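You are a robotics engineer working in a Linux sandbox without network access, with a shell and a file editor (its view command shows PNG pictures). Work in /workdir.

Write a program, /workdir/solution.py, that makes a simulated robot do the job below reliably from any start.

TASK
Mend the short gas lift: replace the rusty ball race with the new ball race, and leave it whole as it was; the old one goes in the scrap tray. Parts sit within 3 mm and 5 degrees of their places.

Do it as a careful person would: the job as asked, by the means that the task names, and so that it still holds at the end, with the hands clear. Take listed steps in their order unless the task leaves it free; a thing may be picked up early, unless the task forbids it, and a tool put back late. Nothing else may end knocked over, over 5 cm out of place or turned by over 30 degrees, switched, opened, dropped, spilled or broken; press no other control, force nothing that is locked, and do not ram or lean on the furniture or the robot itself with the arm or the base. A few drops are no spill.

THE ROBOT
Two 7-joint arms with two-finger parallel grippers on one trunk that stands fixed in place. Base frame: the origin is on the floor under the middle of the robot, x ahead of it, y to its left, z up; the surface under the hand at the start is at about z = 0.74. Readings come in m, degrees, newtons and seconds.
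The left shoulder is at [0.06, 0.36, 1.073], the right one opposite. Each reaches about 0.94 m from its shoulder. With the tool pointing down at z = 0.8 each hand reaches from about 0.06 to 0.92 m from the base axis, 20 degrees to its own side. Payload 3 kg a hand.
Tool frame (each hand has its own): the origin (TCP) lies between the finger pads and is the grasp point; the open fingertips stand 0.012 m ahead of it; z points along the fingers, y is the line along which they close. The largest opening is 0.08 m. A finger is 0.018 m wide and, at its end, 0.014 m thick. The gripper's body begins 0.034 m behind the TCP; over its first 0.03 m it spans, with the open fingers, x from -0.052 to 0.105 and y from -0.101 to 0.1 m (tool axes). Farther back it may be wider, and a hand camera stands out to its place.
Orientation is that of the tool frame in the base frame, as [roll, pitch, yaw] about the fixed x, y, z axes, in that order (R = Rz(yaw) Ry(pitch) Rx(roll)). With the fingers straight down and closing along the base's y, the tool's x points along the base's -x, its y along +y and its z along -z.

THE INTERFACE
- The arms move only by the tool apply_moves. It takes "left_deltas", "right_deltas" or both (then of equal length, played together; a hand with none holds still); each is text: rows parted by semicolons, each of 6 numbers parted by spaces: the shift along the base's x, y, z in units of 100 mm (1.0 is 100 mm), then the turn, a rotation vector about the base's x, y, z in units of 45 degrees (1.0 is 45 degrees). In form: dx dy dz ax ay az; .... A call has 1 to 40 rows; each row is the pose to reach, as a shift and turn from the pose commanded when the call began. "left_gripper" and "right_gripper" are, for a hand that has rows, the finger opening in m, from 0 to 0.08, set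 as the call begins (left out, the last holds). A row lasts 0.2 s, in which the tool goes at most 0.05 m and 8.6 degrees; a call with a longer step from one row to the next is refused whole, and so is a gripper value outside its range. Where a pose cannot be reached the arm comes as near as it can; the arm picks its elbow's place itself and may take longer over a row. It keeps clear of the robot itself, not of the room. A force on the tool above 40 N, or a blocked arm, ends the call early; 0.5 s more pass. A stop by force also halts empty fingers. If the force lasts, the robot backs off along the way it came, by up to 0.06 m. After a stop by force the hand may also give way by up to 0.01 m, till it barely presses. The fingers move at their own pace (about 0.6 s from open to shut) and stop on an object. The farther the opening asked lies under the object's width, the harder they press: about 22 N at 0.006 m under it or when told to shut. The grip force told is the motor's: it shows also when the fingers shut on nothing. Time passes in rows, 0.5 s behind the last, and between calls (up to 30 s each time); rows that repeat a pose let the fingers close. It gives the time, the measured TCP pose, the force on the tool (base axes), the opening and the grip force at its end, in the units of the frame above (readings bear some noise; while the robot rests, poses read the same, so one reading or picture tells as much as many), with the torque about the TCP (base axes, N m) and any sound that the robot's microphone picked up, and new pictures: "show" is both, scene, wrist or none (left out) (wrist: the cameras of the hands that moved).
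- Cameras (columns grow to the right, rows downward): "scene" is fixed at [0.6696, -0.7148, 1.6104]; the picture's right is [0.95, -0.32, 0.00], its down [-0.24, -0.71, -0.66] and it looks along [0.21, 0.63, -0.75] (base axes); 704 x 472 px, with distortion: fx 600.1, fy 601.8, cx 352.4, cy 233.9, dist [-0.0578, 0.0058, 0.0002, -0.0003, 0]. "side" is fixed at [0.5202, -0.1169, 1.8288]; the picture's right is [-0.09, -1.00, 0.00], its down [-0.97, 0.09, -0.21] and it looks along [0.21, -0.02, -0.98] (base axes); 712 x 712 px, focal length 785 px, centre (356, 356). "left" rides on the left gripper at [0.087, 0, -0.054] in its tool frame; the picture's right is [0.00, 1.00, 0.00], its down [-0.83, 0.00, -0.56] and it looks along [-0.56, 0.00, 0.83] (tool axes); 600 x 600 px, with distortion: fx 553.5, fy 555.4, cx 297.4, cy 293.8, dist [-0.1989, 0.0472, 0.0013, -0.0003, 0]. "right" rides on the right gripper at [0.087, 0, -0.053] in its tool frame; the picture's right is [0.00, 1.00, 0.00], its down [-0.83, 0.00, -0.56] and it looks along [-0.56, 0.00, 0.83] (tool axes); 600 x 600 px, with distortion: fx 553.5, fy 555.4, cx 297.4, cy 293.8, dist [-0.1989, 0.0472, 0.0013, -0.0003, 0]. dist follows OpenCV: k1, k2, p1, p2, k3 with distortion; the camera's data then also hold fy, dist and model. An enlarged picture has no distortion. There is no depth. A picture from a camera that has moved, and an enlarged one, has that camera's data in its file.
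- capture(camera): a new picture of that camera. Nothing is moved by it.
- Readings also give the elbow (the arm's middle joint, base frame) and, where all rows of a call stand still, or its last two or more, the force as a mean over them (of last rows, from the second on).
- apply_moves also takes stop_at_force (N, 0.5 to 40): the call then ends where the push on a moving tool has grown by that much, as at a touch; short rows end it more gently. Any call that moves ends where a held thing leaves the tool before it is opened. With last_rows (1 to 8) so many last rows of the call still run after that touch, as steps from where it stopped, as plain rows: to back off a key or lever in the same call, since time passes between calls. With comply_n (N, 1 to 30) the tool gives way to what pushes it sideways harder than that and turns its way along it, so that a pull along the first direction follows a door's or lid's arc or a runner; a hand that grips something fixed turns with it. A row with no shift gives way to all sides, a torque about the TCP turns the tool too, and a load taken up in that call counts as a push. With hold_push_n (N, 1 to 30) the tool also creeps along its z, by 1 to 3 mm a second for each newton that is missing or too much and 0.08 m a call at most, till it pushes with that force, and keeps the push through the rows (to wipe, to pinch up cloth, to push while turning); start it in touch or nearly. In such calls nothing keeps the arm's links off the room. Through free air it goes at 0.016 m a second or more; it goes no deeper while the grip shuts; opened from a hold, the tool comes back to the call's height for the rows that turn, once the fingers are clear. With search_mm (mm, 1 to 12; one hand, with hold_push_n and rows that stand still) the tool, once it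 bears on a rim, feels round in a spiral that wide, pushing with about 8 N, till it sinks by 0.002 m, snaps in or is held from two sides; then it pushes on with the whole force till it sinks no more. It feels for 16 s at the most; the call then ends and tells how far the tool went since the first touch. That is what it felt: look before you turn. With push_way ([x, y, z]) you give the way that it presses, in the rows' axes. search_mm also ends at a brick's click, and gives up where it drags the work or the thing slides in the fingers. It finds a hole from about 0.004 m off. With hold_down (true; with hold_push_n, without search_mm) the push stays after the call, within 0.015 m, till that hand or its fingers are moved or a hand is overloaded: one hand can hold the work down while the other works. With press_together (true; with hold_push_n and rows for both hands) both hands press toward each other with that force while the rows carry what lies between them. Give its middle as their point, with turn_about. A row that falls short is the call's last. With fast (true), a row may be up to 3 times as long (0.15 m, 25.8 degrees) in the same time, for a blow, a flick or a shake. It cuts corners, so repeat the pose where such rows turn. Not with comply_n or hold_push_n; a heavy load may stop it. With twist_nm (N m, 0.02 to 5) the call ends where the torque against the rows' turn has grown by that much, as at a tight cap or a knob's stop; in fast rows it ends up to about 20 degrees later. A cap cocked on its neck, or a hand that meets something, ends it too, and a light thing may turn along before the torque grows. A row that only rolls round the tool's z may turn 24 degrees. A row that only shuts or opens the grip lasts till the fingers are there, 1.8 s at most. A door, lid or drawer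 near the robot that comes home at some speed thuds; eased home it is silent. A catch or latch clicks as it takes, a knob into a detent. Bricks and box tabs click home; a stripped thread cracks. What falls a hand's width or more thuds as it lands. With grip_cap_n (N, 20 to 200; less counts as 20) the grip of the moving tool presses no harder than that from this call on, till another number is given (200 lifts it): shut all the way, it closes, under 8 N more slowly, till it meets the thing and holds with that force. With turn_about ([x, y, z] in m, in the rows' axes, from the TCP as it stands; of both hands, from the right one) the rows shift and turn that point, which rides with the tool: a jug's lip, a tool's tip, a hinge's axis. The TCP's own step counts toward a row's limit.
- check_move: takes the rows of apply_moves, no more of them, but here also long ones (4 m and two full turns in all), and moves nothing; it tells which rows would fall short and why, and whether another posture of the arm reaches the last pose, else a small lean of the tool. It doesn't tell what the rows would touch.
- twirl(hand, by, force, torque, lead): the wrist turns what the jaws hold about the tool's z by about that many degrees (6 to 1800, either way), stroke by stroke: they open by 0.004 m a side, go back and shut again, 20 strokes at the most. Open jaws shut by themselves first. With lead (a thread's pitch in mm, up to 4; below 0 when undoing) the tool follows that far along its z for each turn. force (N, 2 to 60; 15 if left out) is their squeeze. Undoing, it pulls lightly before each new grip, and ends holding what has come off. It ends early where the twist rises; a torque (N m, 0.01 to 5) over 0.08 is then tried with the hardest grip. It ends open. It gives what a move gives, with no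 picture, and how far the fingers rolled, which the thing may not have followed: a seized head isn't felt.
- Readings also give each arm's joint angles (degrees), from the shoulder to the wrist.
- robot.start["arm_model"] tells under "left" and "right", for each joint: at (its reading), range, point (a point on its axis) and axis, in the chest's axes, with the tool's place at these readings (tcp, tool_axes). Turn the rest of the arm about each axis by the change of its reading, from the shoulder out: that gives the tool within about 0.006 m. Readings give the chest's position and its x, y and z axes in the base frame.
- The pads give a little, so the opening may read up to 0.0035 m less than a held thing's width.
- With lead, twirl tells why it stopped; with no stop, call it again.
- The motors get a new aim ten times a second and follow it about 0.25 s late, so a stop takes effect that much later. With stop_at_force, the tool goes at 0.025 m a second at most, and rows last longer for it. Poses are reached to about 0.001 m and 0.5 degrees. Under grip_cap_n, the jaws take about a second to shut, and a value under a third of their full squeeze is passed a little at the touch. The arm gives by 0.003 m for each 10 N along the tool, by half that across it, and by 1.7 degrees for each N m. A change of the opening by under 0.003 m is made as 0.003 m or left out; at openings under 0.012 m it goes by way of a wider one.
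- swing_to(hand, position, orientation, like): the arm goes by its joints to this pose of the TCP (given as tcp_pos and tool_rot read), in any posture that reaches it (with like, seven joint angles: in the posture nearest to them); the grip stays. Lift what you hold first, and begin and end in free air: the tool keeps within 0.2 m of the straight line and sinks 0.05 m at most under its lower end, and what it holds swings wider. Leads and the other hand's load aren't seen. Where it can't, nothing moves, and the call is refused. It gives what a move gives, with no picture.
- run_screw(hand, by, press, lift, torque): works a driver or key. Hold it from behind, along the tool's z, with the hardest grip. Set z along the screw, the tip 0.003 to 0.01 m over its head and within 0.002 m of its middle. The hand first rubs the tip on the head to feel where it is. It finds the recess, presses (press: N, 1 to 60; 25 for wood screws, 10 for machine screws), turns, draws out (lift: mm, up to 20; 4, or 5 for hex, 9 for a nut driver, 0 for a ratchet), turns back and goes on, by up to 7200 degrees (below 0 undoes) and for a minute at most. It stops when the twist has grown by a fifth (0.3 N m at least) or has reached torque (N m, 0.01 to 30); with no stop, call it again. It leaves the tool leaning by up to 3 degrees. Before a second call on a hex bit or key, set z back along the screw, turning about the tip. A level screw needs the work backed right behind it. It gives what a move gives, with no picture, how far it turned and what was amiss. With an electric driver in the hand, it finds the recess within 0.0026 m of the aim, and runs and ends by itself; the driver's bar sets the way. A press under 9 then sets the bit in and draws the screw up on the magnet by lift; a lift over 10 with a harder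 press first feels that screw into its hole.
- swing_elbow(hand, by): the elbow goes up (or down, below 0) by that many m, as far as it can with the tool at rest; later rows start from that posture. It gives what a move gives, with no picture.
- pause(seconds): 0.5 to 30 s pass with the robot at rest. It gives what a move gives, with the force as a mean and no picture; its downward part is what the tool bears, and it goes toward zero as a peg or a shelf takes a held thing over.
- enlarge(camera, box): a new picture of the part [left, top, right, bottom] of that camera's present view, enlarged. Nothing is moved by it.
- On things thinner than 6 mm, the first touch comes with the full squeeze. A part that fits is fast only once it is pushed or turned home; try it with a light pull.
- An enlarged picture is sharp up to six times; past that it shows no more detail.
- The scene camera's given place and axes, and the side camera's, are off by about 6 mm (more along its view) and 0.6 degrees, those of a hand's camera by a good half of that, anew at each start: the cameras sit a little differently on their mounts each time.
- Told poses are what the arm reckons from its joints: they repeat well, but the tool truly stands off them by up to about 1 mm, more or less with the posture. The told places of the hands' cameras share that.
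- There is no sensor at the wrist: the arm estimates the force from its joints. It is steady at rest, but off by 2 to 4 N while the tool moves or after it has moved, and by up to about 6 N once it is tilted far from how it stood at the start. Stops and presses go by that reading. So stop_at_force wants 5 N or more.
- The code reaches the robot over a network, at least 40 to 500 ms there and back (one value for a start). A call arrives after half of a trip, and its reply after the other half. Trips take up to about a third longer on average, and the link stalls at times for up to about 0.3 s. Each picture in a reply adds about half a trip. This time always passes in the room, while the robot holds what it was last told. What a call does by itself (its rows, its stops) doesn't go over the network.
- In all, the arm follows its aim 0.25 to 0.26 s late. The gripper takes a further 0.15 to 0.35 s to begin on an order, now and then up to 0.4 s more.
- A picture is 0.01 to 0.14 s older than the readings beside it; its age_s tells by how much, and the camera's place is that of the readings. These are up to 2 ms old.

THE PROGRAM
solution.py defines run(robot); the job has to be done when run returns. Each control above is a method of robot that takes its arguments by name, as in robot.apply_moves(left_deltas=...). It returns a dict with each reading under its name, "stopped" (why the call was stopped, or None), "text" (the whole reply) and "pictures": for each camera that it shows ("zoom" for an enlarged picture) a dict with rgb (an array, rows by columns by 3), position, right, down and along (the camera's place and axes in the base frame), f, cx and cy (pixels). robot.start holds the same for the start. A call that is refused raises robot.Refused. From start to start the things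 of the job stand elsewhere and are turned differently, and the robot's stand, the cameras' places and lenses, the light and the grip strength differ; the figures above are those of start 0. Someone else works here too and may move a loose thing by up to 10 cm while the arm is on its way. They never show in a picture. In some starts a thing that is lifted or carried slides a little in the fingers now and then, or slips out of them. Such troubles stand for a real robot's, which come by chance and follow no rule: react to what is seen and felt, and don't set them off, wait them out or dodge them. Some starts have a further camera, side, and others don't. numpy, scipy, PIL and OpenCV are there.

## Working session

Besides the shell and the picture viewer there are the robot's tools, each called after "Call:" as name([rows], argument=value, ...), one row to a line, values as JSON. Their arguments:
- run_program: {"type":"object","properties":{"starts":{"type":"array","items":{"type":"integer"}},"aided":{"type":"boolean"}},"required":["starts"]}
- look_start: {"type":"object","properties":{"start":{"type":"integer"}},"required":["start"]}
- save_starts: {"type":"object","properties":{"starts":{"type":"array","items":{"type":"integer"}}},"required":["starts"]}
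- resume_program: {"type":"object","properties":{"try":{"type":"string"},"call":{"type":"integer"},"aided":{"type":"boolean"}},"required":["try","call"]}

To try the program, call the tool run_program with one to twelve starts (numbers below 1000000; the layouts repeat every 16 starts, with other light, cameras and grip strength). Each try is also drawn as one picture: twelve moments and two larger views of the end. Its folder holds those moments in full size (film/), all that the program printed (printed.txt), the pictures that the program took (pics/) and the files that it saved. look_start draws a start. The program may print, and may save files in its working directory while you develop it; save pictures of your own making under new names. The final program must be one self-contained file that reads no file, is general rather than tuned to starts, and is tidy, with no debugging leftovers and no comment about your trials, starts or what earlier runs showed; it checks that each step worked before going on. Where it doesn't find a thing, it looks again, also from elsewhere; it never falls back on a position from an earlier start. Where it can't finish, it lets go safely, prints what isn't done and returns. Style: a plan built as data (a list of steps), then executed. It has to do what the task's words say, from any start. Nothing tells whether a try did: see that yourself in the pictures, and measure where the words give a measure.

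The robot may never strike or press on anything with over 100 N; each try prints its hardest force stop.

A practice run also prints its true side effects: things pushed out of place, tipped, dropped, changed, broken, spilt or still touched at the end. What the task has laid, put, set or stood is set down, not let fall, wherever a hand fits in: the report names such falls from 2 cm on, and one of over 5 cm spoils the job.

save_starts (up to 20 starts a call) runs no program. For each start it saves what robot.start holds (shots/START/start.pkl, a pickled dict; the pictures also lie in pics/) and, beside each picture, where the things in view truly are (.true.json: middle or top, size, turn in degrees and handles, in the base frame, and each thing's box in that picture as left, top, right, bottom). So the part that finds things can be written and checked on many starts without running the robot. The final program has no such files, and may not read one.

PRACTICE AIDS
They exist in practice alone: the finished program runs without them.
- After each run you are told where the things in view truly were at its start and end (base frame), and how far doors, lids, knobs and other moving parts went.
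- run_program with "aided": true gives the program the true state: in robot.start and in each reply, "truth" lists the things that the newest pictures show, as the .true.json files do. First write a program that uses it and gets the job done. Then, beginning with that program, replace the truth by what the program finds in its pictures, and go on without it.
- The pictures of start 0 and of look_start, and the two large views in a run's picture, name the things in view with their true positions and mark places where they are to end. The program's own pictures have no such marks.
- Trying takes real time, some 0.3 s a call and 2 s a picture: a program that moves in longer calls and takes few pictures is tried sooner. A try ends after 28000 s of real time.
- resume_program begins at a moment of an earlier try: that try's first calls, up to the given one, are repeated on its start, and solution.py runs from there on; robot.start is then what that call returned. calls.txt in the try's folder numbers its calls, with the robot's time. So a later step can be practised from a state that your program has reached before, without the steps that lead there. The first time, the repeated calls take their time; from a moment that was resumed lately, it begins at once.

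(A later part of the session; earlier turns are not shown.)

```bash
cd /workdir && wc -l core.py && sed -n 1,520p core.py
```

```text
1266 core.py
"""Mend the short gas lift: exchange its rusty ball race for the new one and build it up again.

PLAN, at the end of the file, lists the steps. Most of them bring one part to one place: find the part
with a hand camera, choose a grasp that keeps the whole arm clear, carry it, set it down by touch and
look whether it is there. If it is not, the part is searched for and the step starts over.

Lengths are metres, angles degrees. A pose is (x, y, z, yaw, tilt, roll); with all angles zero the
fingers point down, and a positive tilt points them away from the hand's camera.
"""
from contextlib import contextmanager
from dataclasses import dataclass, field
from itertools import chain, islice

import cv2
import numpy as np
from scipy import ndimage
from scipy.spatial import cKDTree
from scipy.spatial.transform import Rotation

UP = np.array([0.0, 0.0, 1.0])
DOWN = np.diag([-1.0, 1.0, -1.0])


class Setback(Exception):
    """Something did not go as meant; the step starts over."""


class Stuck(Exception):
    """The step cannot be done."""


def unit(v):
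    return v / np.maximum(np.linalg.norm(v, axis=-1, keepdims=True), 1e-12)


def dot(a, b):
    return (a * b).sum(-1, keepdims=True)


def wrap(angle, period=360):
    return (angle + period / 2) % period - period / 2


def level(yaw):
    """The horizontal direction with this yaw."""
    return np.array([np.cos(np.radians(yaw)), np.sin(np.radians(yaw)), 0.0])


def bearing(v):
    return np.degrees(np.arctan2(v[1], v[0]))


def apart(a, b):
    """Horizontal distance."""
    return np.linalg.norm(a[..., :2] - b[..., :2], axis=-1)


def frames(poses):
    return Rotation.from_euler("ZYX", poses[..., 3:] * [1, -1, 1], degrees=True).as_matrix() @ DOWN


def raised(poses, by):
    return poses + np.multiply.outer(by, [0, 0, 1, 0, 0, 0])


def alike(a, b):
    """Whether two poses differ by no more than a small correction."""
    return np.linalg.norm(a[:3] - b[:3]) < 0.008 and np.abs(wrap(a[3:] - b[3:])).max() < 6


# ---------------------------------------------------------------- pictures

CELL = 0.002
GRID = np.stack(np.meshgrid(np.arange(0.4, 1.1, CELL), np.arange(-0.9, 0.9, CELL), indexing="ij"), -1)
SMOOTH, SHARP = 0.013, 0.035    # limits for the change of log brightness per pixel
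FAIR_MATCH, GOOD_MATCH, CLEAR_MATCH = 0.35, 0.45, 0.62
COLOUR_WEIGHTS = np.array([1.0, 1.0, 0.35])


def cells(points):
    """The indices of the grid's cells under these points."""
    indices = np.clip(np.rint((points[..., :2] - GRID[0, 0]) / CELL), 0, np.subtract(GRID.shape[:2], 1))
    return tuple(np.moveaxis(indices.astype(int), -1, 0))


def inland(area):
    """How far each cell of the grid lies inside an area."""
    return ndimage.distance_transform_edt(area) * CELL


class View:
    """A picture together with the camera that took it."""

    def __init__(self, picture, shift=0.0, white=0.0):
        self.rgb = np.ascontiguousarray(picture["rgb"]).astype(np.float32)
        self.eye = np.array(picture["position"], float) + shift
        self.axes = np.array([picture[k] for k in ("right", "down", "along")], float)
        self.focal = np.array([picture["f"], picture.get("fy", picture["f"])], float)
        self.centre = np.array([picture["cx"], picture["cy"]], float)
        self.dist = np.array(picture.get("dist", np.zeros(5)), float)
        self.white = white
        self.fields = {}

    def pixels(self, points):
        local = (points - self.eye) @ self.axes.T
        flat = local[..., :2] / np.maximum(local[..., 2:], 1e-3)
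        if self.dist.any():
            k1, k2, p1, p2, k3 = self.dist
            x, y = flat[..., :1], flat[..., 1:]
            r2 = np.minimum(x * x + y * y, 1.2)
            flat = flat * (1 + r2 * (k1 + r2 * (k2 + r2 * k3)) + 2 * (p1 * y + p2 * x)) + r2 * [p2, p1]
        return flat * self.focal + self.centre

    def overhead(self, image, z, grid=GRID):
        """A map of the picture, as it lies on the level z."""
        at = self.pixels(np.dstack([grid, np.full(grid.shape[:2], z)]))
        return cv2.remap(image.astype(np.float32), np.clip(at, -9, 9999).astype(np.float32), None, cv2.INTER_LINEAR)

    def colours(self):
        """Redness, blueness and brightness of each pixel, as log ratios to the table's."""
        r, g, b = np.moveaxis(np.log(cv2.GaussianBlur(self.rgb, (0, 0), 1.5) + 8), 2, 0)
        return np.dstack([r - g, b - g, (r + g + b) / 3]) - self.white

    def likeness(self, colour):
        return np.exp(-(((self.colours() - colour) * COLOUR_WEIGHTS / 0.28) ** 2).sum(2))

    def roughness(self):
        image = cv2.GaussianBlur(np.log(self.rgb + 20), (0, 0), 1.2)
        return np.sqrt(sum(cv2.Sobel(image, cv2.CV_32F, k, 1 - k) ** 2 for k in (0, 1)).mean(2)) / 8

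    def silhouette(self, shape, middle, axis):
        points = shape.outline(self.eye, middle[None], axis[None])[0][0]
        hull = cv2.convexHull(np.clip(self.pixels(points), -9999, 9999).astype(np.int32))
        return cv2.fillConvexPoly(np.zeros(self.rgb.shape[:2], np.uint8), hull, 1) > 0

    def edges(self, blur):
        """Thin edges as doubled-angle vectors, spread over blur pixels."""
        if not self.fields:
            image = cv2.GaussianBlur(np.sqrt(self.rgb + 4), (0, 0), 1.1)
            gx, gy = (cv2.Sobel(image, cv2.CV_32F, k, 1 - k) for k in (1, 0))
            way = np.dstack([(gx * gx - gy * gy).sum(2), 2 * (gx * gy).sum(2)])
            power = np.linalg.norm(way, axis=2)
            angle = np.arctan2(way[..., 1], way[..., 0]) / 2
            rows, columns = np.indices(power.shape, dtype=np.float32)
            ridge = np.ones(power.shape, bool)
            for sign in (-1, 1):
                beside = cv2.remap(power, columns + sign * np.cos(angle), rows + sign * np.sin(angle), cv2.INTER_LINEAR)
                ridge &= power >= beside
            self.fields[0] = way * (ridge / (power + 15 * np.median(power) + 1e-3))[..., None]
        if blur not in self.fields:
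            self.fields[blur] = cv2.GaussianBlur(self.fields[0], (0, 0), blur) * blur * 2.5
        return self.fields[blur]

    def match(self, points, tangents, weights, blur):
        """How well each outline lies on the picture's edges, from about 0 to 1; some of it may be out of the picture."""
        at = self.pixels(points)
        inside = weights * ((at > 0) & (at < self.rgb.shape[1::-1])).all(2)
        u, v = np.moveaxis(unit(self.pixels(points + 1e-4 * tangents) - at), 2, 0)
        found = cv2.remap(self.edges(blur), at.astype(np.float32), None, cv2.INTER_LINEAR)
        along = found[..., 0] * (v * v - u * u) - 2 * found[..., 1] * u * v
        return (np.minimum(along, 1.0) * inside).sum(1) / np.maximum(inside.sum(1), 0.7 * weights.sum(1) + 1e-9)


def best_fit(view, outline, start, spread, tries=1200):
    """Search the parameters of outline() within start +- spread, coarse to fine; returns them and their match."""
    random = np.random.default_rng(0)
    start, spread = np.array(start, float), np.array(spread, float)
    points, _, weights = outline(np.vstack([start, start + 0.01 * np.diag(spread)]))
    at = view.pixels(points[:, weights[0] > 0])
    motion = (100 * (at[1:] - at[0])).reshape(len(start), -1)
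    pull = motion @ motion.T / (2 * at.shape[1])
    spans = np.sqrt(np.abs(np.linalg.eigvalsh(pull)))
    ladder = [b for b in (16, 10, 6, 4) if np.maximum(2.4 * spans / b, 1).prod() > tries] + [2.5, 1.6]
    crowd = random.uniform(-1, 1, (tries, len(start)))
    for blur, step in [(b, b) for b in ladder for _ in range(2)] + [(1.2, s) for s in (1.2, 0.8, 0.5, 0.3, 0.2, 0.1)]:
        batches = np.array_split(crowd, len(crowd) // 400 + 1)
        score = np.concatenate([view.match(*outline(start + batch * spread), blur) for batch in batches])
        keep, rest = [], crowd[np.argsort(-score)]
        while len(rest) and len(keep) < 16:
            keep.append(rest[0])
            rest = rest[(((rest - rest[0]) @ pull) * (rest - rest[0])).sum(1) > (0.7 * step) ** 2]
        scatter = np.linalg.cholesky(np.linalg.inv(pull / (0.45 * step) ** 2 + 9 * np.eye(len(start))))
        parents = np.vstack([np.repeat(keep, 14, 0), np.repeat(keep[:2], 30, 0)])
        crowd = np.clip(np.vstack([keep, parents + random.normal(size=parents.shape) @ scatter.T]), -1.3, 1.3)
    return start + keep[0] * spread, float(score.max())


class Shape:
    """A body of revolution; its profile (radius, height in mm) runs outward over the top, down and back in."""

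    def __init__(self, profile):
        profile = np.array(profile, float) / 1000
        self.bores = [profile[half, 0].min() for half in (profile[:, 1] >= 0, profile[:, 1] < 0)]
        self.radius, self.height = profile[:, 0].max(), np.ptp(profile[:, 1])
        sides = unit(np.diff(profile, axis=0))
        normals = np.c_[-sides[:, 1], sides[:, 0]]
        rows = []
        for k, (r, z) in enumerate(profile[1:-1]):
            count = int(np.clip(r * 3000, 16, 44))
            for angle in (np.arange(count) + 0.5) * 2 * np.pi / count:
                rows.append([r, z, np.cos(angle), np.sin(angle), *normals[k], *normals[k + 1]])
        self.rims = np.array(rows).T
        self.inner = np.minimum(self.rims[4], self.rims[6]) < 0
        wall = profile[profile[:, 0] == self.radius, 1]
        self.wall = np.linspace(wall.min(), wall.max(), int(np.clip(np.ptp(wall) * 600, 3, 14)) + 2)[1:-1]

    def depth(self, axis):
        """How far its lowest point lies under its middle."""
        upright = np.minimum(np.abs(axis[..., 2]), 1)
        return self.height / 2 * upright + self.radius * np.sqrt(1 - upright ** 2)

    def outline(self, eye, middles, axes):
        """Points, tangents and visibility of the edges, for many poses at once."""
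        high = dot(eye - middles, axes)
        toward = eye - middles - high * axes + 1e-9
        far = np.linalg.norm(toward, axis=1, keepdims=True)
        turns = np.stack([toward / far, np.cross(axes, toward / far), axes], 1)
        r, z, c, s, nr1, nz1, nr2, nz2 = self.rims
        out, rise = far * c - r, high - z
        seen = (nr1 * out + nz1 * rise > 0) | (nr2 * out + nz2 * rise > 0)
        sunk = np.maximum((np.sign(high) * (self.height / 2 - 0.001) - z) / rise, 0)
        through = np.hypot(r * c + sunk * (far - r * c), r * s * (1 - sunk)) < np.where(high > 0, *self.bores) + 1e-4
        points, tangents = [np.c_[r * c, r * s, z] @ turns], [np.c_[-s, c, 0 * z] @ turns]
        weights = [seen & (~self.inner | (sunk == 0) | through)]
        graze = np.minimum(self.radius / far, 1)
        for sign in (-1, 1):
            foot = self.radius * (graze * turns[:, 0] + sign * np.sqrt(1 - graze ** 2) * turns[:, 1])
            points.append(foot[:, None] + self.wall[:, None] * axes[:, None])
            tangents.append(np.repeat(axes[:, None], len(self.wall), 1))
            weights.append(np.repeat(graze < 0.6, len(self.wall), 1))
        return np.hstack(points) + middles[:, None], np.hstack(tangents), np.hstack(weights).astype(float)

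    def shows_an_end(self, view, sighting):
        sight = view.eye - sighting.middle
        return abs(sight @ sighting.axis) - self.height / 2 > 0.2 * np.linalg.norm(sight)

    def wrong_way_round(self, view, sighting):
        """Whether the bore in the end that is in sight is clearly that of the other end."""
        both = self.outline(view.eye, np.array([sighting.middle] * 2), np.array([sighting.axis, -sighting.axis]))
        points, tangents, weights = (values[:, np.flatnonzero(self.inner)] for values in both)
        this, other = np.where(weights.any(1), view.match(points, tangents, weights, 2.5), 0.2)
        return self.shows_an_end(view, sighting) and other > this + 0.08


@dataclass
class Sighting:
    middle: np.ndarray
    axis: np.ndarray
    match: float


def locate(view, shape, middle, axis, shift, lean=0.0):
    """Fit a shape near a guess. It is taken to lean away from the guess only where that matches clearly better."""
    side = unit(np.cross(axis, [0.3, 0.9, 0.1]))
    sides = np.array([side, np.cross(axis, side)])

    def pose(p):
        return p[..., :3], unit(axis + p[..., 3:] @ sides)

    best = None
    for slope in sorted({0.0, lean}):
        spread = [*np.broadcast_to(shift, 3), slope, slope]
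        found, match = best_fit(view, lambda p: shape.outline(view.eye, *pose(p)), [*middle, 0, 0], spread)
        if best is None or match > best.match + 0.03:
            best = Sighting(*pose(found), match)
    return best


def strokes(lines):
    """Points and tangents along straight edges, each given by its two ends."""
    starts, ways = lines[:, :1], lines[:, 1:] - lines[:, :1]
    points = starts + np.linspace(0.15, 0.85, 9)[:, None] * ways
    return points.reshape(-1, 3), np.repeat(unit(ways[:, 0]), 9, 0)


def fit_edges(view, lines, shift, turn=0.0):
    """Shift straight edges, and turn them about the vertical, onto the picture; returns shift, turn and match."""
    points, tangents = strokes(lines)
    middle = points.mean(0)

    def outline(p):
        turns = Rotation.from_euler("z", -p[:, 3:], degrees=True).as_matrix()
        return (points - middle) @ turns + middle + p[:, None, :3], tangents @ turns, np.ones((len(p), len(points)))

    found, match = best_fit(view, outline, np.zeros(4), [*shift, turn])
    return found[:3], found[3], match


# ---------------------------------------------------------------- the things of the job

def ring(radius, height, edge=0.52, bore=5.35, mouth=0.8):
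    h = height / 2
    half = [(bore, h - mouth), (bore + mouth, h), (radius - edge, h), (radius, h - edge)]
    lower = [(r, -z) for r, z in half[::-1]]
    return Shape([lower[-1], *half, *lower, half[0]])


WASHER, RACE = ring(13.6, 7.08), ring(12.8, 6.92)
CAP = Shape([(0, 7.5), (9.5, 7.5), (11, 6), (11, 3.5), (11, -7.2), (10.7, -7.5), (6, -7.5), (5.2, -6.7), (5.2, 3)])
TUBE = Shape([(5.7, 48.5), (5.7, 51.5), (6.9, 52.7), (24.65, 52.7), (24.95, 52.4), (24.95, -52.2), (23.7, -52.7),
              (17.7, -52.7), (14.7, -50), (14.7, -35)])
COLUMN = Shape([(0, 92), (16, 92), (16, -92), (0, -92)])
ROD_TIP = Shape([(0, 0), (3.4, 0), (5, -1.6), (5, -10)])
ROD_HEIGHT, PLATE_HEIGHT = 0.183, 0.012
TRAY_HALF, TRAY_HEIGHT, TRAY_FLOOR = np.array([0.054, 0.0415]), 0.026, 0.004
COLOURS = {"red": (0.9, -0.1, -0.55), "blue": (-0.25, 0.33, -0.55), "green": (-0.55, -0.45, -0.45),
           "rust": (0.38, -0.3, -0.15), "steel": (0.04, -0.06, -0.3), "black": (0.05, -0.05, -1.2)}


@dataclass(eq=False)
class Part:
    shape: Shape
    colour: str
    seat: float                 # height of its middle over the table when it sits on the rod
    neck: float = 0.0           # how far from its middle, along its axis, the fingers take it
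    reversible: bool = False    # both faces are alike
    middle: np.ndarray = None
    axis: np.ndarray = field(default_factory=UP.copy)
    lost: bool = True           # if so, middle is only where it was last known to be
    bays: list = None           # good places on the table for it, the best first
    shunned: list = field(default_factory=list)
    sure = True

    def distance(self, points):
        """From the part, or from the space under it."""
        off = np.maximum(points - self.middle, [-np.inf, -np.inf, 0])
        along = dot(off, self.axis)
        beside = np.linalg.norm(off - along * self.axis, axis=-1) - self.shape.radius
        return np.hypot(np.maximum(np.abs(along[..., 0]) - self.shape.height / 2, 0), np.maximum(beside, 0))

    def spine(self):
        """Distances along its axis at which balls of its radius make up the part."""
        return np.linspace(-1, 1, 3) * max(self.shape.height / 2 - self.shape.radius / 2, 0)

    def seen_at(self, sighting):
        flip = self.reversible and sighting.axis[2] < 0
        self.middle, self.axis, self.lost = sighting.middle, -sighting.axis if flip else sighting.axis, False

    @contextmanager
    def trying(self, hand, grasp):
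        """Remember a grasp that ends in a setback, so that another one is preferred next time."""
        try:
            yield
        except Setback:
            self.shunned.append((hand.side, grasp))
            raise

    def fit(self, view, middle, axis, shift):
        """Fit the part near a guess, turning it end for end if the bore in sight says so."""
        sighting = locate(view, self.shape, middle, axis, shift, 0.3)
        if not self.reversible and self.shape.wrong_way_round(view, sighting):
            sighting = locate(view, self.shape, sighting.middle, -sighting.axis, 0.003, 0.15)
        return sighting

    def has_colour(self, view, sighting):
        inside = view.silhouette(self.shape, sighting.middle, sighting.axis)
        if not inside.any():
            return False
        colour = np.median(view.colours()[inside], 0)
        off = {name: np.linalg.norm((colour - c) * COLOUR_WEIGHTS) for name, c in COLOURS.items()}
        return off[self.colour] < min(off.values()) + 0.08

    def best_of(self, view, sightings, enough):
        """The best sighting with the part's colour inside, if any is fair; none is tried after one that is enough."""
        best, least = None, FAIR_MATCH
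        for sighting in sightings:
            if sighting.match > least and self.has_colour(view, sighting):
                best, least = sighting, sighting.match + 0.02
                if sighting.match > enough:
                    break
        return best


def make_parts():
    return {"cap": Part(CAP, "red", 0.1805),
            "top washer": Part(WASHER, "steel", 0.1685, reversible=True),
            "tube": Part(TUBE, "black", 0.112, neck=0.045),
            "upper washer": Part(WASHER, "steel", 0.1575, reversible=True),
            "rusty race": Part(RACE, "rust", 0.150, reversible=True),
            "new race": Part(RACE, "green", 0.150, reversible=True)}


class Obstacle:
    """Round posts that stand on the table. One that is not sure is avoided only where that is easy."""

    def __init__(self, points, radius, top, sure=True):
        self.tree = cKDTree(np.atleast_2d(points)[:, :2])
        self.radius, self.top, self.sure = radius, top, sure

    def distance(self, points):
        beside = self.tree.query(points[..., :2], distance_upper_bound=0.15)[0] - self.radius
        return np.hypot(np.clip(beside, 0, 1), np.maximum(points[..., 2] - self.top, 0))


# ---------------------------------------------------------------- a hand and its arm

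PAD = np.array([[8.64, 9.47, 9.6], [6.85, 0.99, 10.78], [8.77, 9.38, -5.85], [12.95, 8.0, -6.22], [-8.13, 7.97, -6.22],
                [-9.0, 0.08, -5.55], [-8.79, -0.08, 1.2]])[[[0, 1], [0, 2], [3, 4], [4, 5], [5, 6]]] / 1000
FINGER = np.array([*[(x, y, 0.009, 0.003) for x in (-0.006, 0, 0.006) for y in (-0.002, 0.004, 0.011)],
                   (0, 0.009, -0.004, 0.011), (0, 0.016, -0.022, 0.014)])
GRIPPER = np.array([*[(0, y, -0.064, 0.031) for y in (-0.072, -0.036, 0, 0.036, 0.072)],
                    (0, -0.086, -0.048, 0.016), (0, 0.086, -0.048, 0.016), (-0.034, 0, -0.062, 0.022),
                    (0.093, 0, -0.064, 0.02), (0.06, 0, -0.085, 0.018), (0, 0, -0.125, 0.05), (0, 0, -0.2, 0.06)])
FOREARM = np.array([*[(back, 0, 0.062) for back in (0, 0.06, 0.12, 0.18, 0.25)],
                    *[(back, 0.07, 0.058) for back in (0, 0.06, 0.12)]])
FINGERS = 2 * len(FINGER)
UPPER_ARM, LOWER_ARM, FLANGE, WRIST_OFFSET, ELBOW_OFFSET = 0.3266, 0.3928, 0.207, 0.088, 0.0825
FULL_REACH = 0.712    # from the shoulder to the wrist
BRISK, CARRYING, GENTLE = (0.035, 0.03), (0.012, 0.02), (0.004, 0.004)    # steps across and upward per row


def fingertip(poses):
    """The way from the TCP to the lowest edge of the fingertips."""
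    turns = frames(poses)
    return 0.012 * turns[..., 2] + 0.0075 * np.sign(np.round(poses[..., 4:5])) * turns[..., 0]


class Hand:
    def __init__(self, robot, side, sounds):
        self.robot, self.side, self.sounds = robot, side, sounds
        self.sign = 1 if side == "left" else -1
        self.shoulder = np.add(robot.start["chest position"], robot.start["arm_model"][side]["point"][0])
        self.rest = np.array([0.45, 0.38 * self.sign, 1.15, 0, 0, 0])
        self.load = self.hold = self.white = None    # the part held, its sighting in the tool frame, the table's colour
        self.read(robot.start)
        self.easy_joints = self.joints
        self.lens = View(robot.start["pictures"][side])
        self.lens.eye, self.lens.axes = (self.lens.eye - self.pose[:3]) @ self.frame, self.lens.axes @ self.frame
        self.camera_shift, self.camera_match = np.zeros(3), 0.0

    def unwound(self, yaw, point):
        """The same yaw, counted within the range of the last joint."""
        middle = bearing(point - self.shoulder) - 45 * self.sign
        return middle + wrap(yaw - middle)

    def read(self, reply):
        position = np.array(reply[self.side + "_tcp_pos"], float)
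        self.frame = Rotation.from_euler("xyz", reply[self.side + "_tool_rot"], degrees=True).as_matrix()
        yaw, pitch, roll = Rotation.from_matrix(self.frame @ DOWN).as_euler("ZYX", degrees=True)
        self.pose = np.r_[position, self.unwound(yaw, position), -pitch, roll]
        self.force = np.array(reply[self.side + "_contact_force"], float)
        self.opening = float(reply[self.side + "_grip_width"])
        self.joints = list(reply[self.side + "_joint angles"])
        self.stopped = reply.get("stopped")
        self.sounds.append(str(reply.get("heard", "")))
        if self.load and self.opening < self.load.shape.radius:
            self.load.middle, self.load.lost, self.load = position, True, None
            raise Setback("the part slipped out of the fingers")

    def send(self, rows, opening=None, touch=None):
        order = {self.side + "_deltas": "; ".join(" ".join(f"{v:.5f}" for v in row) for row in rows)}
        if opening is not None:
            order[self.side + "_gripper"] = float(np.clip(opening, 0, 0.08))
        if touch:
            order["stop_at_force"] = touch
        self.read(self.robot.apply_moves(**order))

    def follow(self, *legs, pace=BRISK, opening=None, touch=None):
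        """Move along legs, each a pose or a line of poses. With touch (N), stop there and tell whether it came."""
        poses = [self.pose]
        for leg in legs:
            line = np.vstack([poses[-1], leg])
            step = np.abs(np.diff(line, axis=0))
            needs = np.max([np.hypot(step[:, 0], step[:, 1]) / pace[0], step[:, 2] / pace[1], step[:, 3:].sum(1) / 7], 0)
            clock = np.r_[0, np.cumsum(needs + 1e-9)]
            times = np.linspace(0, clock[-1], int(np.ceil(clock[-1])) + 1)[1:]
            poses += list(np.transpose([np.interp(times, clock, column) for column in line.T]))
        for first in range(1, len(poses), 40):
            some = np.array(poses[first:first + 40])
            turns = Rotation.from_matrix(frames(some) @ self.frame.T).as_rotvec(degrees=True)
            self.send(np.c_[(some[:, :3] - self.pose[:3]) * 10, turns / 45], opening, touch)
            if self.stopped and touch:
                return True
            if self.stopped or not alike(self.pose, some[-1]):
                raise Setback("the arm did not get where it was sent")
        return False

    def nudge(self, rise):
        """Shift the arm's aim up or down, whatever it bears on."""
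        count = int(np.ceil(abs(rise) / 0.01))
        self.send([[0, 0, 10 * rise * (k + 1) / count, 0, 0, 0] for k in range(count)])

    def straighten(self):
        """If the upper arm has wound itself far round, rise and swing to rest in an easy posture."""
        if abs(self.joints[2]) > (90 if self.load else 45):
            self.nudge(max(1.05 - self.pose[2], 0.01))
            self.read(self.robot.swing_to(hand=self.side, position=self.rest[:3].tolist(), orientation=[180, 0, 180],
                                          like=self.easy_joints))

    def grip(self, opening):
        self.send(np.zeros((1, 6)), opening)
        if abs(self.opening - opening) > 0.003:
            self.send(np.zeros((2, 6)))

    def look(self, target=None, half=0.045):
        """The hand camera's whole picture, or an enlarged one of the space round a target."""
        if target is None:
            picture = self.robot.capture(camera=self.side)["pictures"][self.side]
        else:
            local = (target - self.pose[:3]) @ self.frame - self.camera_shift
            width = len(self.lens.rgb)
            size = int(np.clip(self.lens.focal[0] * half / np.linalg.norm(local - self.lens.eye), 50, width // 2))
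            u, v = (int(k) for k in np.clip(self.lens.pixels(local), size, width - size))
            picture = self.robot.enlarge(camera=self.side, box=[u - size, v - size, u + size, v + size])["pictures"]["zoom"]
        if self.white is None:
            self.white = np.median(View(picture).colours()[:400], (0, 1))
        return View(picture, self.frame @ self.camera_shift, self.white)

    def calibrate(self):
        """Find where the camera really sits, from the outline of the finger pads in its picture."""
        self.grip(0.04)
        pad = PAD + [0, self.opening / 2, 0]
        lines = np.vstack([pad, pad * [1, -1, 1]]) @ self.frame.T + self.pose[:3]
        shift, _, match = fit_edges(self.look(self.pose[:3], 0.038), lines, [0.011] * 3)
        if match > max(self.camera_match, GOOD_MATCH):
            self.camera_shift, self.camera_match = self.camera_shift - shift @ self.frame, match

    def posture(self, poses):
        """The wrist, the forearm's two axes and a cost that grows toward the limits of the arm, for many poses."""
        x, y, z = np.moveaxis(frames(poses), 2, 0)
```

```bash
cd /workdir && sed -n 520,900p core.py
```

```text
        x, y, z = np.moveaxis(frames(poses), 2, 0)
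        hub = poses[:, :3] - FLANGE * z
        back = unit(self.shoulder - hub)
        for _ in range(3):
            offset = unit(back - dot(back, z) * z)
            wrist = hub + WRIST_OFFSET * offset
            reach = np.linalg.norm(wrist - self.shoulder, axis=1, keepdims=True)
            along = (UPPER_ARM ** 2 - LOWER_ARM ** 2 + reach ** 2) / (2 * reach)
            out = (wrist - self.shoulder) / reach
            rise = np.sqrt(np.maximum(UPPER_ARM ** 2 - along ** 2, 0)) + ELBOW_OFFSET
            back = unit(self.shoulder + along * out + rise * unit(UP - dot(UP, out) * out) - wrist)
        twist = np.degrees(np.arctan2(dot(offset, y), dot(offset, x)))
        cost = (np.maximum(reach - 0.67, 0) / 0.02) ** 2 + np.abs(twist) / 60
        cost[(reach > FULL_REACH) | (np.abs(wrap(twist + 45 * self.sign)) > 150) | (dot(back, z) < -0.9)] = np.inf
        return wrist, back, -self.sign * np.cross(z, offset), cost[:, 0]

    def balls(self, poses, opening):
        """Centres and radii of balls that make up the fingers (first), the gripper and the forearm."""
        finger = FINGER + [0, opening / 2, 0, 0]
        tool = np.vstack([finger, finger * [1, -1, 1, 1], GRIPPER])
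        wrist, back, inward, _ = self.posture(poses)
        centres = np.hstack([poses[:, None, :3] + tool[:, :3] @ frames(poses).transpose(0, 2, 1),
                             wrist[:, None] + FOREARM[:, :1] * back[:, None] + FOREARM[:, 1:2] * inward[:, None]])
        return centres, np.r_[tool[:, 3], FOREARM[:, 2]]


# ---------------------------------------------------------------- the bench

WORK_AREA = 0.38    # radius round the lift


class Bench:
    """What is known of the work area, and the choice of poses and ways in it."""

    def __init__(self, hands):
        self.hands = hands
        self.parts = make_parts()
        self.table = 0.74
        self.lift = None        # foot of the rod's axis, on the table
        self.tray = None        # (x, y, yaw)
        self.top = self.bare = self.foreign = self.others = None
        self.bad_spots = []

    def map_table(self, views):
        """Mark the table's top, where it is bare, and the things on it that reach beyond the work area."""
        self.bare = np.zeros(GRID.shape[:2], bool)
        for view in views:
            plain = (view.roughness() < SMOOTH) & (np.linalg.norm(view.colours()[..., :2], axis=2) < 0.1)
            labels, count = ndimage.label(ndimage.binary_opening(plain, iterations=2))
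            if count:
                largest = labels == np.bincount(labels.ravel())[1:].argmax() + 1
                self.bare |= view.overhead(ndimage.binary_closing(largest, iterations=3), self.table) > 0.5
        self.top = np.cumsum(self.bare, axis=0) > 0
        things = self.top & ~self.bare
        cores, _ = ndimage.label(inland(things) > 0.025)
        distant = (cores > 0) & np.isin(cores, cores[apart(GRID, self.lift) > WORK_AREA])
        self.foreign = things & (inland(~distant) < 0.04)
        self.others = Obstacle(GRID[::5, ::5][self.foreign[::5, ::5]], 0.0, self.table + 0.15, sure=False)

    def colour_map(self, view, colour, height, size):
        """How far a patch of that size, at that height over each place, has the colour."""
        return cv2.blur(view.overhead(view.likeness(COLOURS[colour]), self.table + height), (int(size / CELL),) * 2)

    def peak(self, score, least):
        return np.r_[GRID.reshape(-1, 2)[score.argmax()], self.table] if score.max() > least else None

    def find_lift(self, views):
        """The lift is the red cap that stands over a blue plate."""
        top = self.parts["cap"].seat + 0.004
        self.lift = self.peak(sum(self.colour_map(view, "blue", PLATE_HEIGHT, 0.1) * self.colour_map(view, "red", top, 0.02)
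                                  for view in views), 0.1)
        if self.lift is not None:
            for name, part in self.parts.items():
                if name != "new race":
                    part.middle, part.lost = self.lift + part.seat * UP, False

    def find_new_race(self, views):
        green = sum(self.colour_map(view, "green", 0.014, 0.024) for view in views)
        spot = self.peak(green * (apart(GRID, self.lift) < WORK_AREA), 0.3)
        if spot is not None:
            self.parts["new race"].seen_at(Sighting(spot + 0.012 * UP, UP, 0.0))

    def refine_lift(self, part):
        """A part seen in its seat tells more exactly where the rod and the table are."""
        foot, trust = part.middle - part.seat * UP, 0.8 if part.shape is CAP else 0.4
        if part.axis[2] > 0.995 and abs(foot[2] - self.table) < (0.01 if part.shape is CAP else 0.003):
            self.table += trust * (foot[2] - self.table)
            seated = [other for other in self.parts.values() if other is not part and self.on_rod(other)]
            self.lift = np.r_[foot[:2], self.table]
            for other in seated:
                other.middle = self.lift + other.seat * UP

    def tray_rim(self, tray):
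        sides = np.array([level(tray[2]), level(tray[2] + 90)]) * TRAY_HALF[:, None]
        corners = np.array([[1, 1], [-1, 1], [-1, -1], [1, -1]]) @ sides + [*tray[:2], self.table + TRAY_HEIGHT]
        return np.stack([corners, np.roll(corners, 1, 0)], 1)

    def find_tray(self, views):
        """Fit the tray's rim round the largest red patch; tells whether it was found."""
        best = GOOD_MATCH - 0.1
        found = None
        for view in views:
            spot = self.peak(self.colour_map(view, "red", TRAY_HEIGHT / 2, 0.08), 0.35)
            for yaw in (0, 60, 120) if spot is not None else ():
                shift, turn, match = fit_edges(view, self.tray_rim([*spot[:2], yaw]), [0.025, 0.025, 0.002], 30)
                if match > best:
                    best, found = match, np.r_[spot[:2] + shift[:2], yaw + turn]
        self.tray = self.tray if found is None else found
        return found is not None

    def on_rod(self, part):
        return not part.lost and apart(part.middle, self.lift) < 0.02 and part.middle[2] > self.table + 0.08

    def is_at(self, part, place):
        if part.lost:
            return False
        if place == "tray":
            if self.tray is None or part.middle[2] > self.table + TRAY_HEIGHT:
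                return False
            off = np.array([level(self.tray[2]), level(self.tray[2] + 90)])[:, :2] @ (part.middle[:2] - self.tray[:2])
            return bool((np.abs(off) < TRAY_HALF).all())
        if place == "bay":
            return (part.axis[2] > 0.99 or not part.neck) and self.crowding(part, part.middle) < 25
        return part.axis[2] > 0.995 and np.abs(part.middle - self.lift - part.seat * UP).max() < 0.003

    def obstacles(self, but=None, column=True):
        if self.lift is None:
            return []
        found = [self.others]
        if column:
            found.append(Obstacle(self.lift, COLUMN.radius, self.table + ROD_HEIGHT + 0.005))
        if self.tray is not None:
            found.append(Obstacle(strokes(self.tray_rim(self.tray))[0], 0.003, self.table + TRAY_HEIGHT))
        return found + [part for part in self.parts.values()
                        if part is not but and not part.lost and (column or not self.on_rod(part))]

    def rate(self, hand, poses, opening, obstacles, stroke=0.0):
        """The cost of each pose: infinite out of reach or in collision, and growing near either."""
        cost = np.maximum(hand.posture(poses)[3], hand.posture(raised(poses, stroke))[3])
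        cost += np.abs(poses[:, 4]) / 8 + (np.maximum(np.abs(poses[:, 4]) - 65, 0) / 4) ** 2
        cost -= 0.7 * (np.abs(wrap(poses[:, 3:] - hand.pose[3:])).max(1) < 6)
        able = np.flatnonzero(np.isfinite(cost))
        if not len(able):
            return cost
        centres, radii = hand.balls(poses[able], opening)
        finger = np.arange(len(radii)) < FINGERS
        margin, weight = np.where(finger, 0.003, 0.022), np.where(finger, 1, 10)
        over_table = np.where(finger, 1, centres[..., 2] - self.table)
        for distance, sure in [(over_table, True)] + [(o.distance(centres), o.sure) for o in obstacles]:
            lack = np.maximum(1 - (distance - radii) / margin, 0)
            if sure:
                cost[able] += np.where(lack.max(1) > 0.8, np.inf, lack ** 2 @ weight)
            else:
                cost[able] += (lack ** 2).sum(1)
        return cost

    def orientations(self, hand, point, tilts, first_yaw=0.0, roll=0.0):
        yaws = hand.unwound(first_yaw + np.arange(0, 360, 15), point)
        return np.array([[*point, yaw, tilt, roll] for tilt in tilts for yaw in yaws])

    def grasps(self, hand, part, opening, clutter):
        """Ways to take the part, cheapest first: cost, pose and the part's place in the tool frame."""
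        if part.neck and abs(part.axis[2]) < 0.7:
            return [grasp for neck in (part.neck, 0.0, -part.neck) for grasp in self.grasps_at(hand, part, neck, opening, clutter)]
        return self.grasps_at(hand, part, part.neck * np.sign(part.axis[2]), opening, clutter)

    def grasps_at(self, hand, part, neck, opening, clutter):
        spot = part.middle + neck * part.axis
        poses = self.orientations(hand, spot, range(-70, 71, 5), bearing(part.axis) if abs(part.axis[2]) < 0.99 else 0)
        poses[:, 2] = np.maximum(spot[2], part.middle[2] - part.shape.depth(part.axis) + 0.0017 - fingertip(poses)[:, 2])
        turns = frames(poses)
        spots, axes = np.einsum("ni,nij->nj", spot - poses[:, :3], turns), part.axis @ turns
        on_rod = self.on_rod(part)
        stroke = self.clear_of_rod(part) - part.middle[2] if on_rod else 0.04
        cost = self.rate(hand, poses, opening, self.obstacles(part, not on_rod) + clutter, stroke)
        cost += (axes[:, 1] / 0.15) ** 2
        centres, radii = hand.balls(poses, opening)
        cost[(np.abs(axes[:, 1]) > 0.55) | ((part.distance(centres) - radii)[:, FINGERS:].min(1) < 0.003)] = np.inf
        for side, pose in part.shunned:
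            near = (np.abs(wrap(poses[:, 3] - pose[3], 180)) < 20) & (np.abs(poses[:, 4] - pose[4]) < 8)
            cost += 6 * near * (side == hand.side and apart(pose, spot) < 0.01)
        axes = unit(axes * [1, 0, 1])    # the pads turn the part square to them
        middles = spots - neck * axes
        if part.reversible:
            axes *= np.where(axes[:, 2:] > 0, -1, 1)
        pitches = np.round(np.degrees(np.arctan2(axes[:, 0], axes[:, 2])) / 5)
        cheapest = {pitches[k]: k for k in np.argsort(-cost) if np.isfinite(cost[k])}
        return [(cost[k], poses[k], Sighting(middles[k], axes[k], 0.0)) for k in cheapest.values()]

    def clear_of_rod(self, part):
        """The height of the part's middle when it hangs well over the rod."""
        return self.table + ROD_HEIGHT + 0.016 + part.shape.height / 2

    def release(self, hand, part, hold, place):
        """The cost and the best pose for setting down a part that sits in the hand as hold tells.

        In a bay, a part that the hand cannot turn upright may be laid on its side, or left upside down."""
        forward, sideways, upward = DOWN @ hold.axis
        pitch = np.degrees(np.arctan2(forward, upward))
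        roll = np.clip(np.degrees(np.arctan2(sideways, max(upward, 0.5))), -8, 8)
        rests = {0: 0, 90: 40, -90: 40, 180: 0 if part.reversible else 80} if place == "bay" else {0: 0}
        tilts = {wrap(pitch + rest + lean): extra + (lean / 6) ** 2 for rest, extra in rests.items()
                 for lean in ((0,) if place == "rod" else (-18, -9, 0, 9, 18)) if abs(wrap(pitch + rest + lean)) < 82}
        if not tilts or (place == "tray" and self.tray is None):
            return np.inf, None
        if place == "rod":
            spots = [self.lift + (part.seat - part.shape.height / 2) * UP]
        elif place == "tray":
            spots = [np.r_[self.tray[:2], self.table + TRAY_FLOOR] + off * level(self.tray[2]) for off in (0, -0.018, 0.018)]
        else:
            spots = [np.r_[bay[:2], self.table] for bay in part.bays]
        stroke = self.clear_of_rod(part) - self.table - part.seat if place == "rod" else 0.04
        least, best = np.inf, None
        for rank, spot in enumerate(spots):
            penalty = rank * (3 if place == "bay" else 0.5)
            if penalty - 0.7 > least:
                break
            poses = self.orientations(hand, spot, tilts, roll=roll)
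            turns = frames(poses)
            poses[:, :3] += part.shape.depth(turns @ hold.axis)[:, None] * UP - turns @ hold.middle
            if place != "rod":
                poses[:, 2] = np.maximum(poses[:, 2], spot[2] - fingertip(poses)[:, 2])
            cost = self.rate(hand, poses, 2 * part.shape.radius + 0.012, self.obstacles(part, place != "rod"), stroke)
            cost += penalty + np.array([tilts[tilt] for tilt in poses[:, 4]])
            if cost.min() < least:
                least, best = cost.min(), poses[cost.argmin()]
        return least, best

    def plan(self, part, place, opening, clutter):
        """The hand, grasp and hold that serve best to bring the part to the place or, failing that, to its bay."""
        grasps = [(*grasp, hand) for hand in self.hands for grasp in self.grasps(hand, part, opening, clutter)]
        grasps.sort(key=lambda grasp: grasp[0])
        for goal in dict.fromkeys([place, "bay"]):
            least, best = np.inf, None
            for cost, pose, hold, hand in grasps:
                if cost - 0.7 < least:
                    cost += self.release(hand, part, hold, goal)[0]
                    if cost < least:
                        least, best = cost, (hand, pose, hold)
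            if best:
                return best
        return None

    def pressing_pose(self, part):
        """The hand and pose that put the closed fingertips on top of a part."""
        choices, obstacles = [], self.obstacles(part, not self.on_rod(part))
        for hand in self.hands:
            poses = self.orientations(hand, part.middle + part.shape.depth(part.axis) * UP, range(-60, 61, 5))
            poses[:, :3] -= fingertip(poses)
            cost = self.rate(hand, poses, 0.0, obstacles, 0.03) + np.abs(poses[:, 4]) / 4
            choices.append((cost.min(), hand, poses[cost.argmin()]))
        cost, hand, pose = min(choices, key=lambda choice: choice[0])
        if not np.isfinite(cost):
            raise Stuck("no hand can get at the part")
        return hand, pose

    def drag_shift(self, hand, part, pose):
        """The shift that draws a part under the fingertips best toward open ground, without rolling it."""
        shifts = 0.05 * np.array([np.r_[level(yaw), 0, 0, 0] for yaw in range(0, 360, 20)])
        ends = part.middle + shifts[:, :3]
        cost = self.crowding(part, ends) - 600 * np.minimum(inland(self.bare), 0.04)[cells(ends)]
        cost -= 60 * (unit(shifts[:, :3]) @ part.axis) ** 2
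        for share in (0.5, 1):
            cost += self.rate(hand, pose + share * shifts, 0.0, self.obstacles(part), 0.03)
        return shifts[cost.argmin()]

    def crowding(self, part, spots):
        """A cost for how near other things, and their bays, are to each spot."""
        tall = part.neck > 0
        wishes = [(self.lift, 0.13)] + [(spot, 0.08) for spot in self.bad_spots]
        if self.tray is not None:
            wishes.append((self.tray, 0.18 if tall else 0.12))
        for other in self.parts.values():
            if other is not part and other.middle is not None:
                kept = (other.bays or [])[:1] if self.on_rod(other) else [other.middle]
                wishes += [(point, 0.16 if tall or other.neck else 0.07) for point in kept]
        return sum(100 * np.maximum(1 - apart(spots, point) / wish, 0) ** 2 for point, wish in wishes)

    def choose_bays(self, part):
        """Bare spots for the part: near the lift, away from the table's edge, easy to reach over level ground."""
        room, edge = inland(self.bare) - part.shape.radius, inland(self.top)
        free = (room > 0.012) & (np.indices(room.shape) % 8 == 0).all(0)
        spots = np.c_[GRID[free], np.full(free.sum(), self.table)]
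        ways = np.linspace(self.lift, spots, 20)
        bumpy = ((room[cells(ways)] < 0) & (apart(ways, self.lift) > 0.1)).mean(0) * apart(spots, self.lift)
        brink = np.maximum(1 - edge[free] / 0.15, 0)
        cost = 150 * bumpy + 24 * brink if part.neck else 15 * bumpy + 12 * brink
        cost += self.crowding(part, spots) + 12 * apart(spots, self.lift) + 6 * np.maximum(1 - room[free] / 0.035, 0)
        cost += 40 * np.maximum(np.min([apart(spots, hand.shoulder) for hand in self.hands], 0) - 0.76, 0)
        grip, obstacles = (part.shape.height / 2 + part.neck + 0.01) * UP, self.obstacles(part)
        rated, part.bays = np.zeros(len(spots), bool), []
        while len(part.bays) < 5 and np.isfinite(cost).any():
            k = cost.argmin()
            if rated[k]:
                part.bays.append(spots[k])
                cost[apart(spots, spots[k]) < 0.1] = np.inf
            else:
                poses = [self.orientations(hand, spots[k] + grip, (0, 10, 20)) for hand in self.hands]
                ease = sorted(self.rate(hand, some, 0.05, obstacles).min() for hand, some in zip(self.hands, poses))
                cost[k] += ease[0] + 0.1 * min(ease[1], 10)
                rated[k] = True

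    def give_up(self, part, spots):
        """Choose other bays for the part, away from these spots."""
        self.bad_spots += spots
        self.choose_bays(part)

    def way(self, hand, goal):
        """Legs to the goal: straight up, across at the least height that clears everything, straight down."""
        count = int(max(apart(hand.pose, goal) / 0.015, np.abs(goal[3:] - hand.pose[3:]).max() / 8)) + 2
        line = np.linspace(hand.pose, goal, count)
        part, obstacles = hand.load, [o for o in self.obstacles(hand.load) if o.sure]
        if part:
            cargo = hand.hold.middle + part.spine()[:, None] * hand.hold.axis
            turns = frames(line)
            floor = self.table + 0.035 + part.shape.depth(turns @ hand.hold.axis) - (turns @ hand.hold.middle)[:, 2]
        else:
            floor = np.maximum(line[:, 2], self.table + ROD_HEIGHT + 0.03)
        line[:, 2] = floor
        excess = np.linalg.norm(hand.posture(line)[0] - hand.shoulder, axis=1, keepdims=True) - FULL_REACH + 0.012
        line[:, :2] += np.maximum(excess, 0) * unit(hand.shoulder[:2] - line[:, :2])
        for _ in range(30):
            centres, radii = hand.balls(line, max(hand.opening, 0.04))
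            radii += np.where(np.arange(len(radii)) < FINGERS, 0.008, 0.018)
            if part:
                centres = np.hstack([centres, line[:, None, :3] + cargo @ turns.transpose(0, 2, 1)])
                radii = np.r_[radii, [part.shape.radius + 0.005] * len(cargo)]
            gaps = np.min([centres[..., 2] - self.table] + [o.distance(centres) for o in obstacles], 0) - radii
            line[:, 2] += 0.01 * (gaps.min(1) < 0)
        needed = ndimage.maximum_filter1d(np.where(line[:, 2] > floor, line[:, 2], 0), 3)
        bridged = np.minimum(np.maximum.accumulate(needed), np.maximum.accumulate(needed[::-1])[::-1])
        line[:, 2] = np.maximum(floor, bridged)
        return line[0], line, goal


# ---------------------------------------------------------------- the job

@dataclass(eq=False)
class Lookout:
    hand: Hand
    pose: np.ndarray
    known_edges: np.ndarray = None    # the edges seen from here at the survey


LOOKOUTS = [(0.57, 0.1, 0), (0.71, 0.2, -15), (0.57, 0.35, 0), (0.57, 0.6, 0)]    # x, y to the hand's own side, tilt
ATTEMPTS = 12


class Job:
    def __init__(self, robot):
        self.robot = robot
        self.sounds = []
        self.hands = [Hand(robot, side, self.sounds) for side in ("left", "right")]
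        self.bench = Bench(self.hands)
        self.lookouts = [Lookout(hand, np.array([x, y * hand.sign, 1.1, 0, tilt, 0]))
                         for hand in self.hands for x, y, tilt in LOOKOUTS]

    # -- moving

    def travel(self, hand, goal, opening=None):
        """Bring a hand to a pose, with the other one out of the way."""
        for other in self.hands:
            if other is not hand and not alike(other.pose, other.rest):
                other.follow(*self.bench.way(other, other.rest))
        legs = [goal] if alike(hand.pose, goal) else self.bench.way(hand, goal)
        hand.follow(*legs, pace=CARRYING if hand.load else BRISK, opening=opening)

    def back_off(self):
        """After a setback, an empty hand that is down among the things opens a little and rises."""
        for hand in self.hands:
            if hand.pose[2] < self.bench.table + ROD_HEIGHT + 0.025 and not hand.load:
                hand.grip(min(hand.opening + 0.01, 0.07))
                hand.nudge(0.04)

    # -- looking

    def visit(self, lookout):
        self.travel(lookout.hand, lookout.pose, 0.08)
        return lookout.hand.look()

    def nearest_lookouts(self, point):
```

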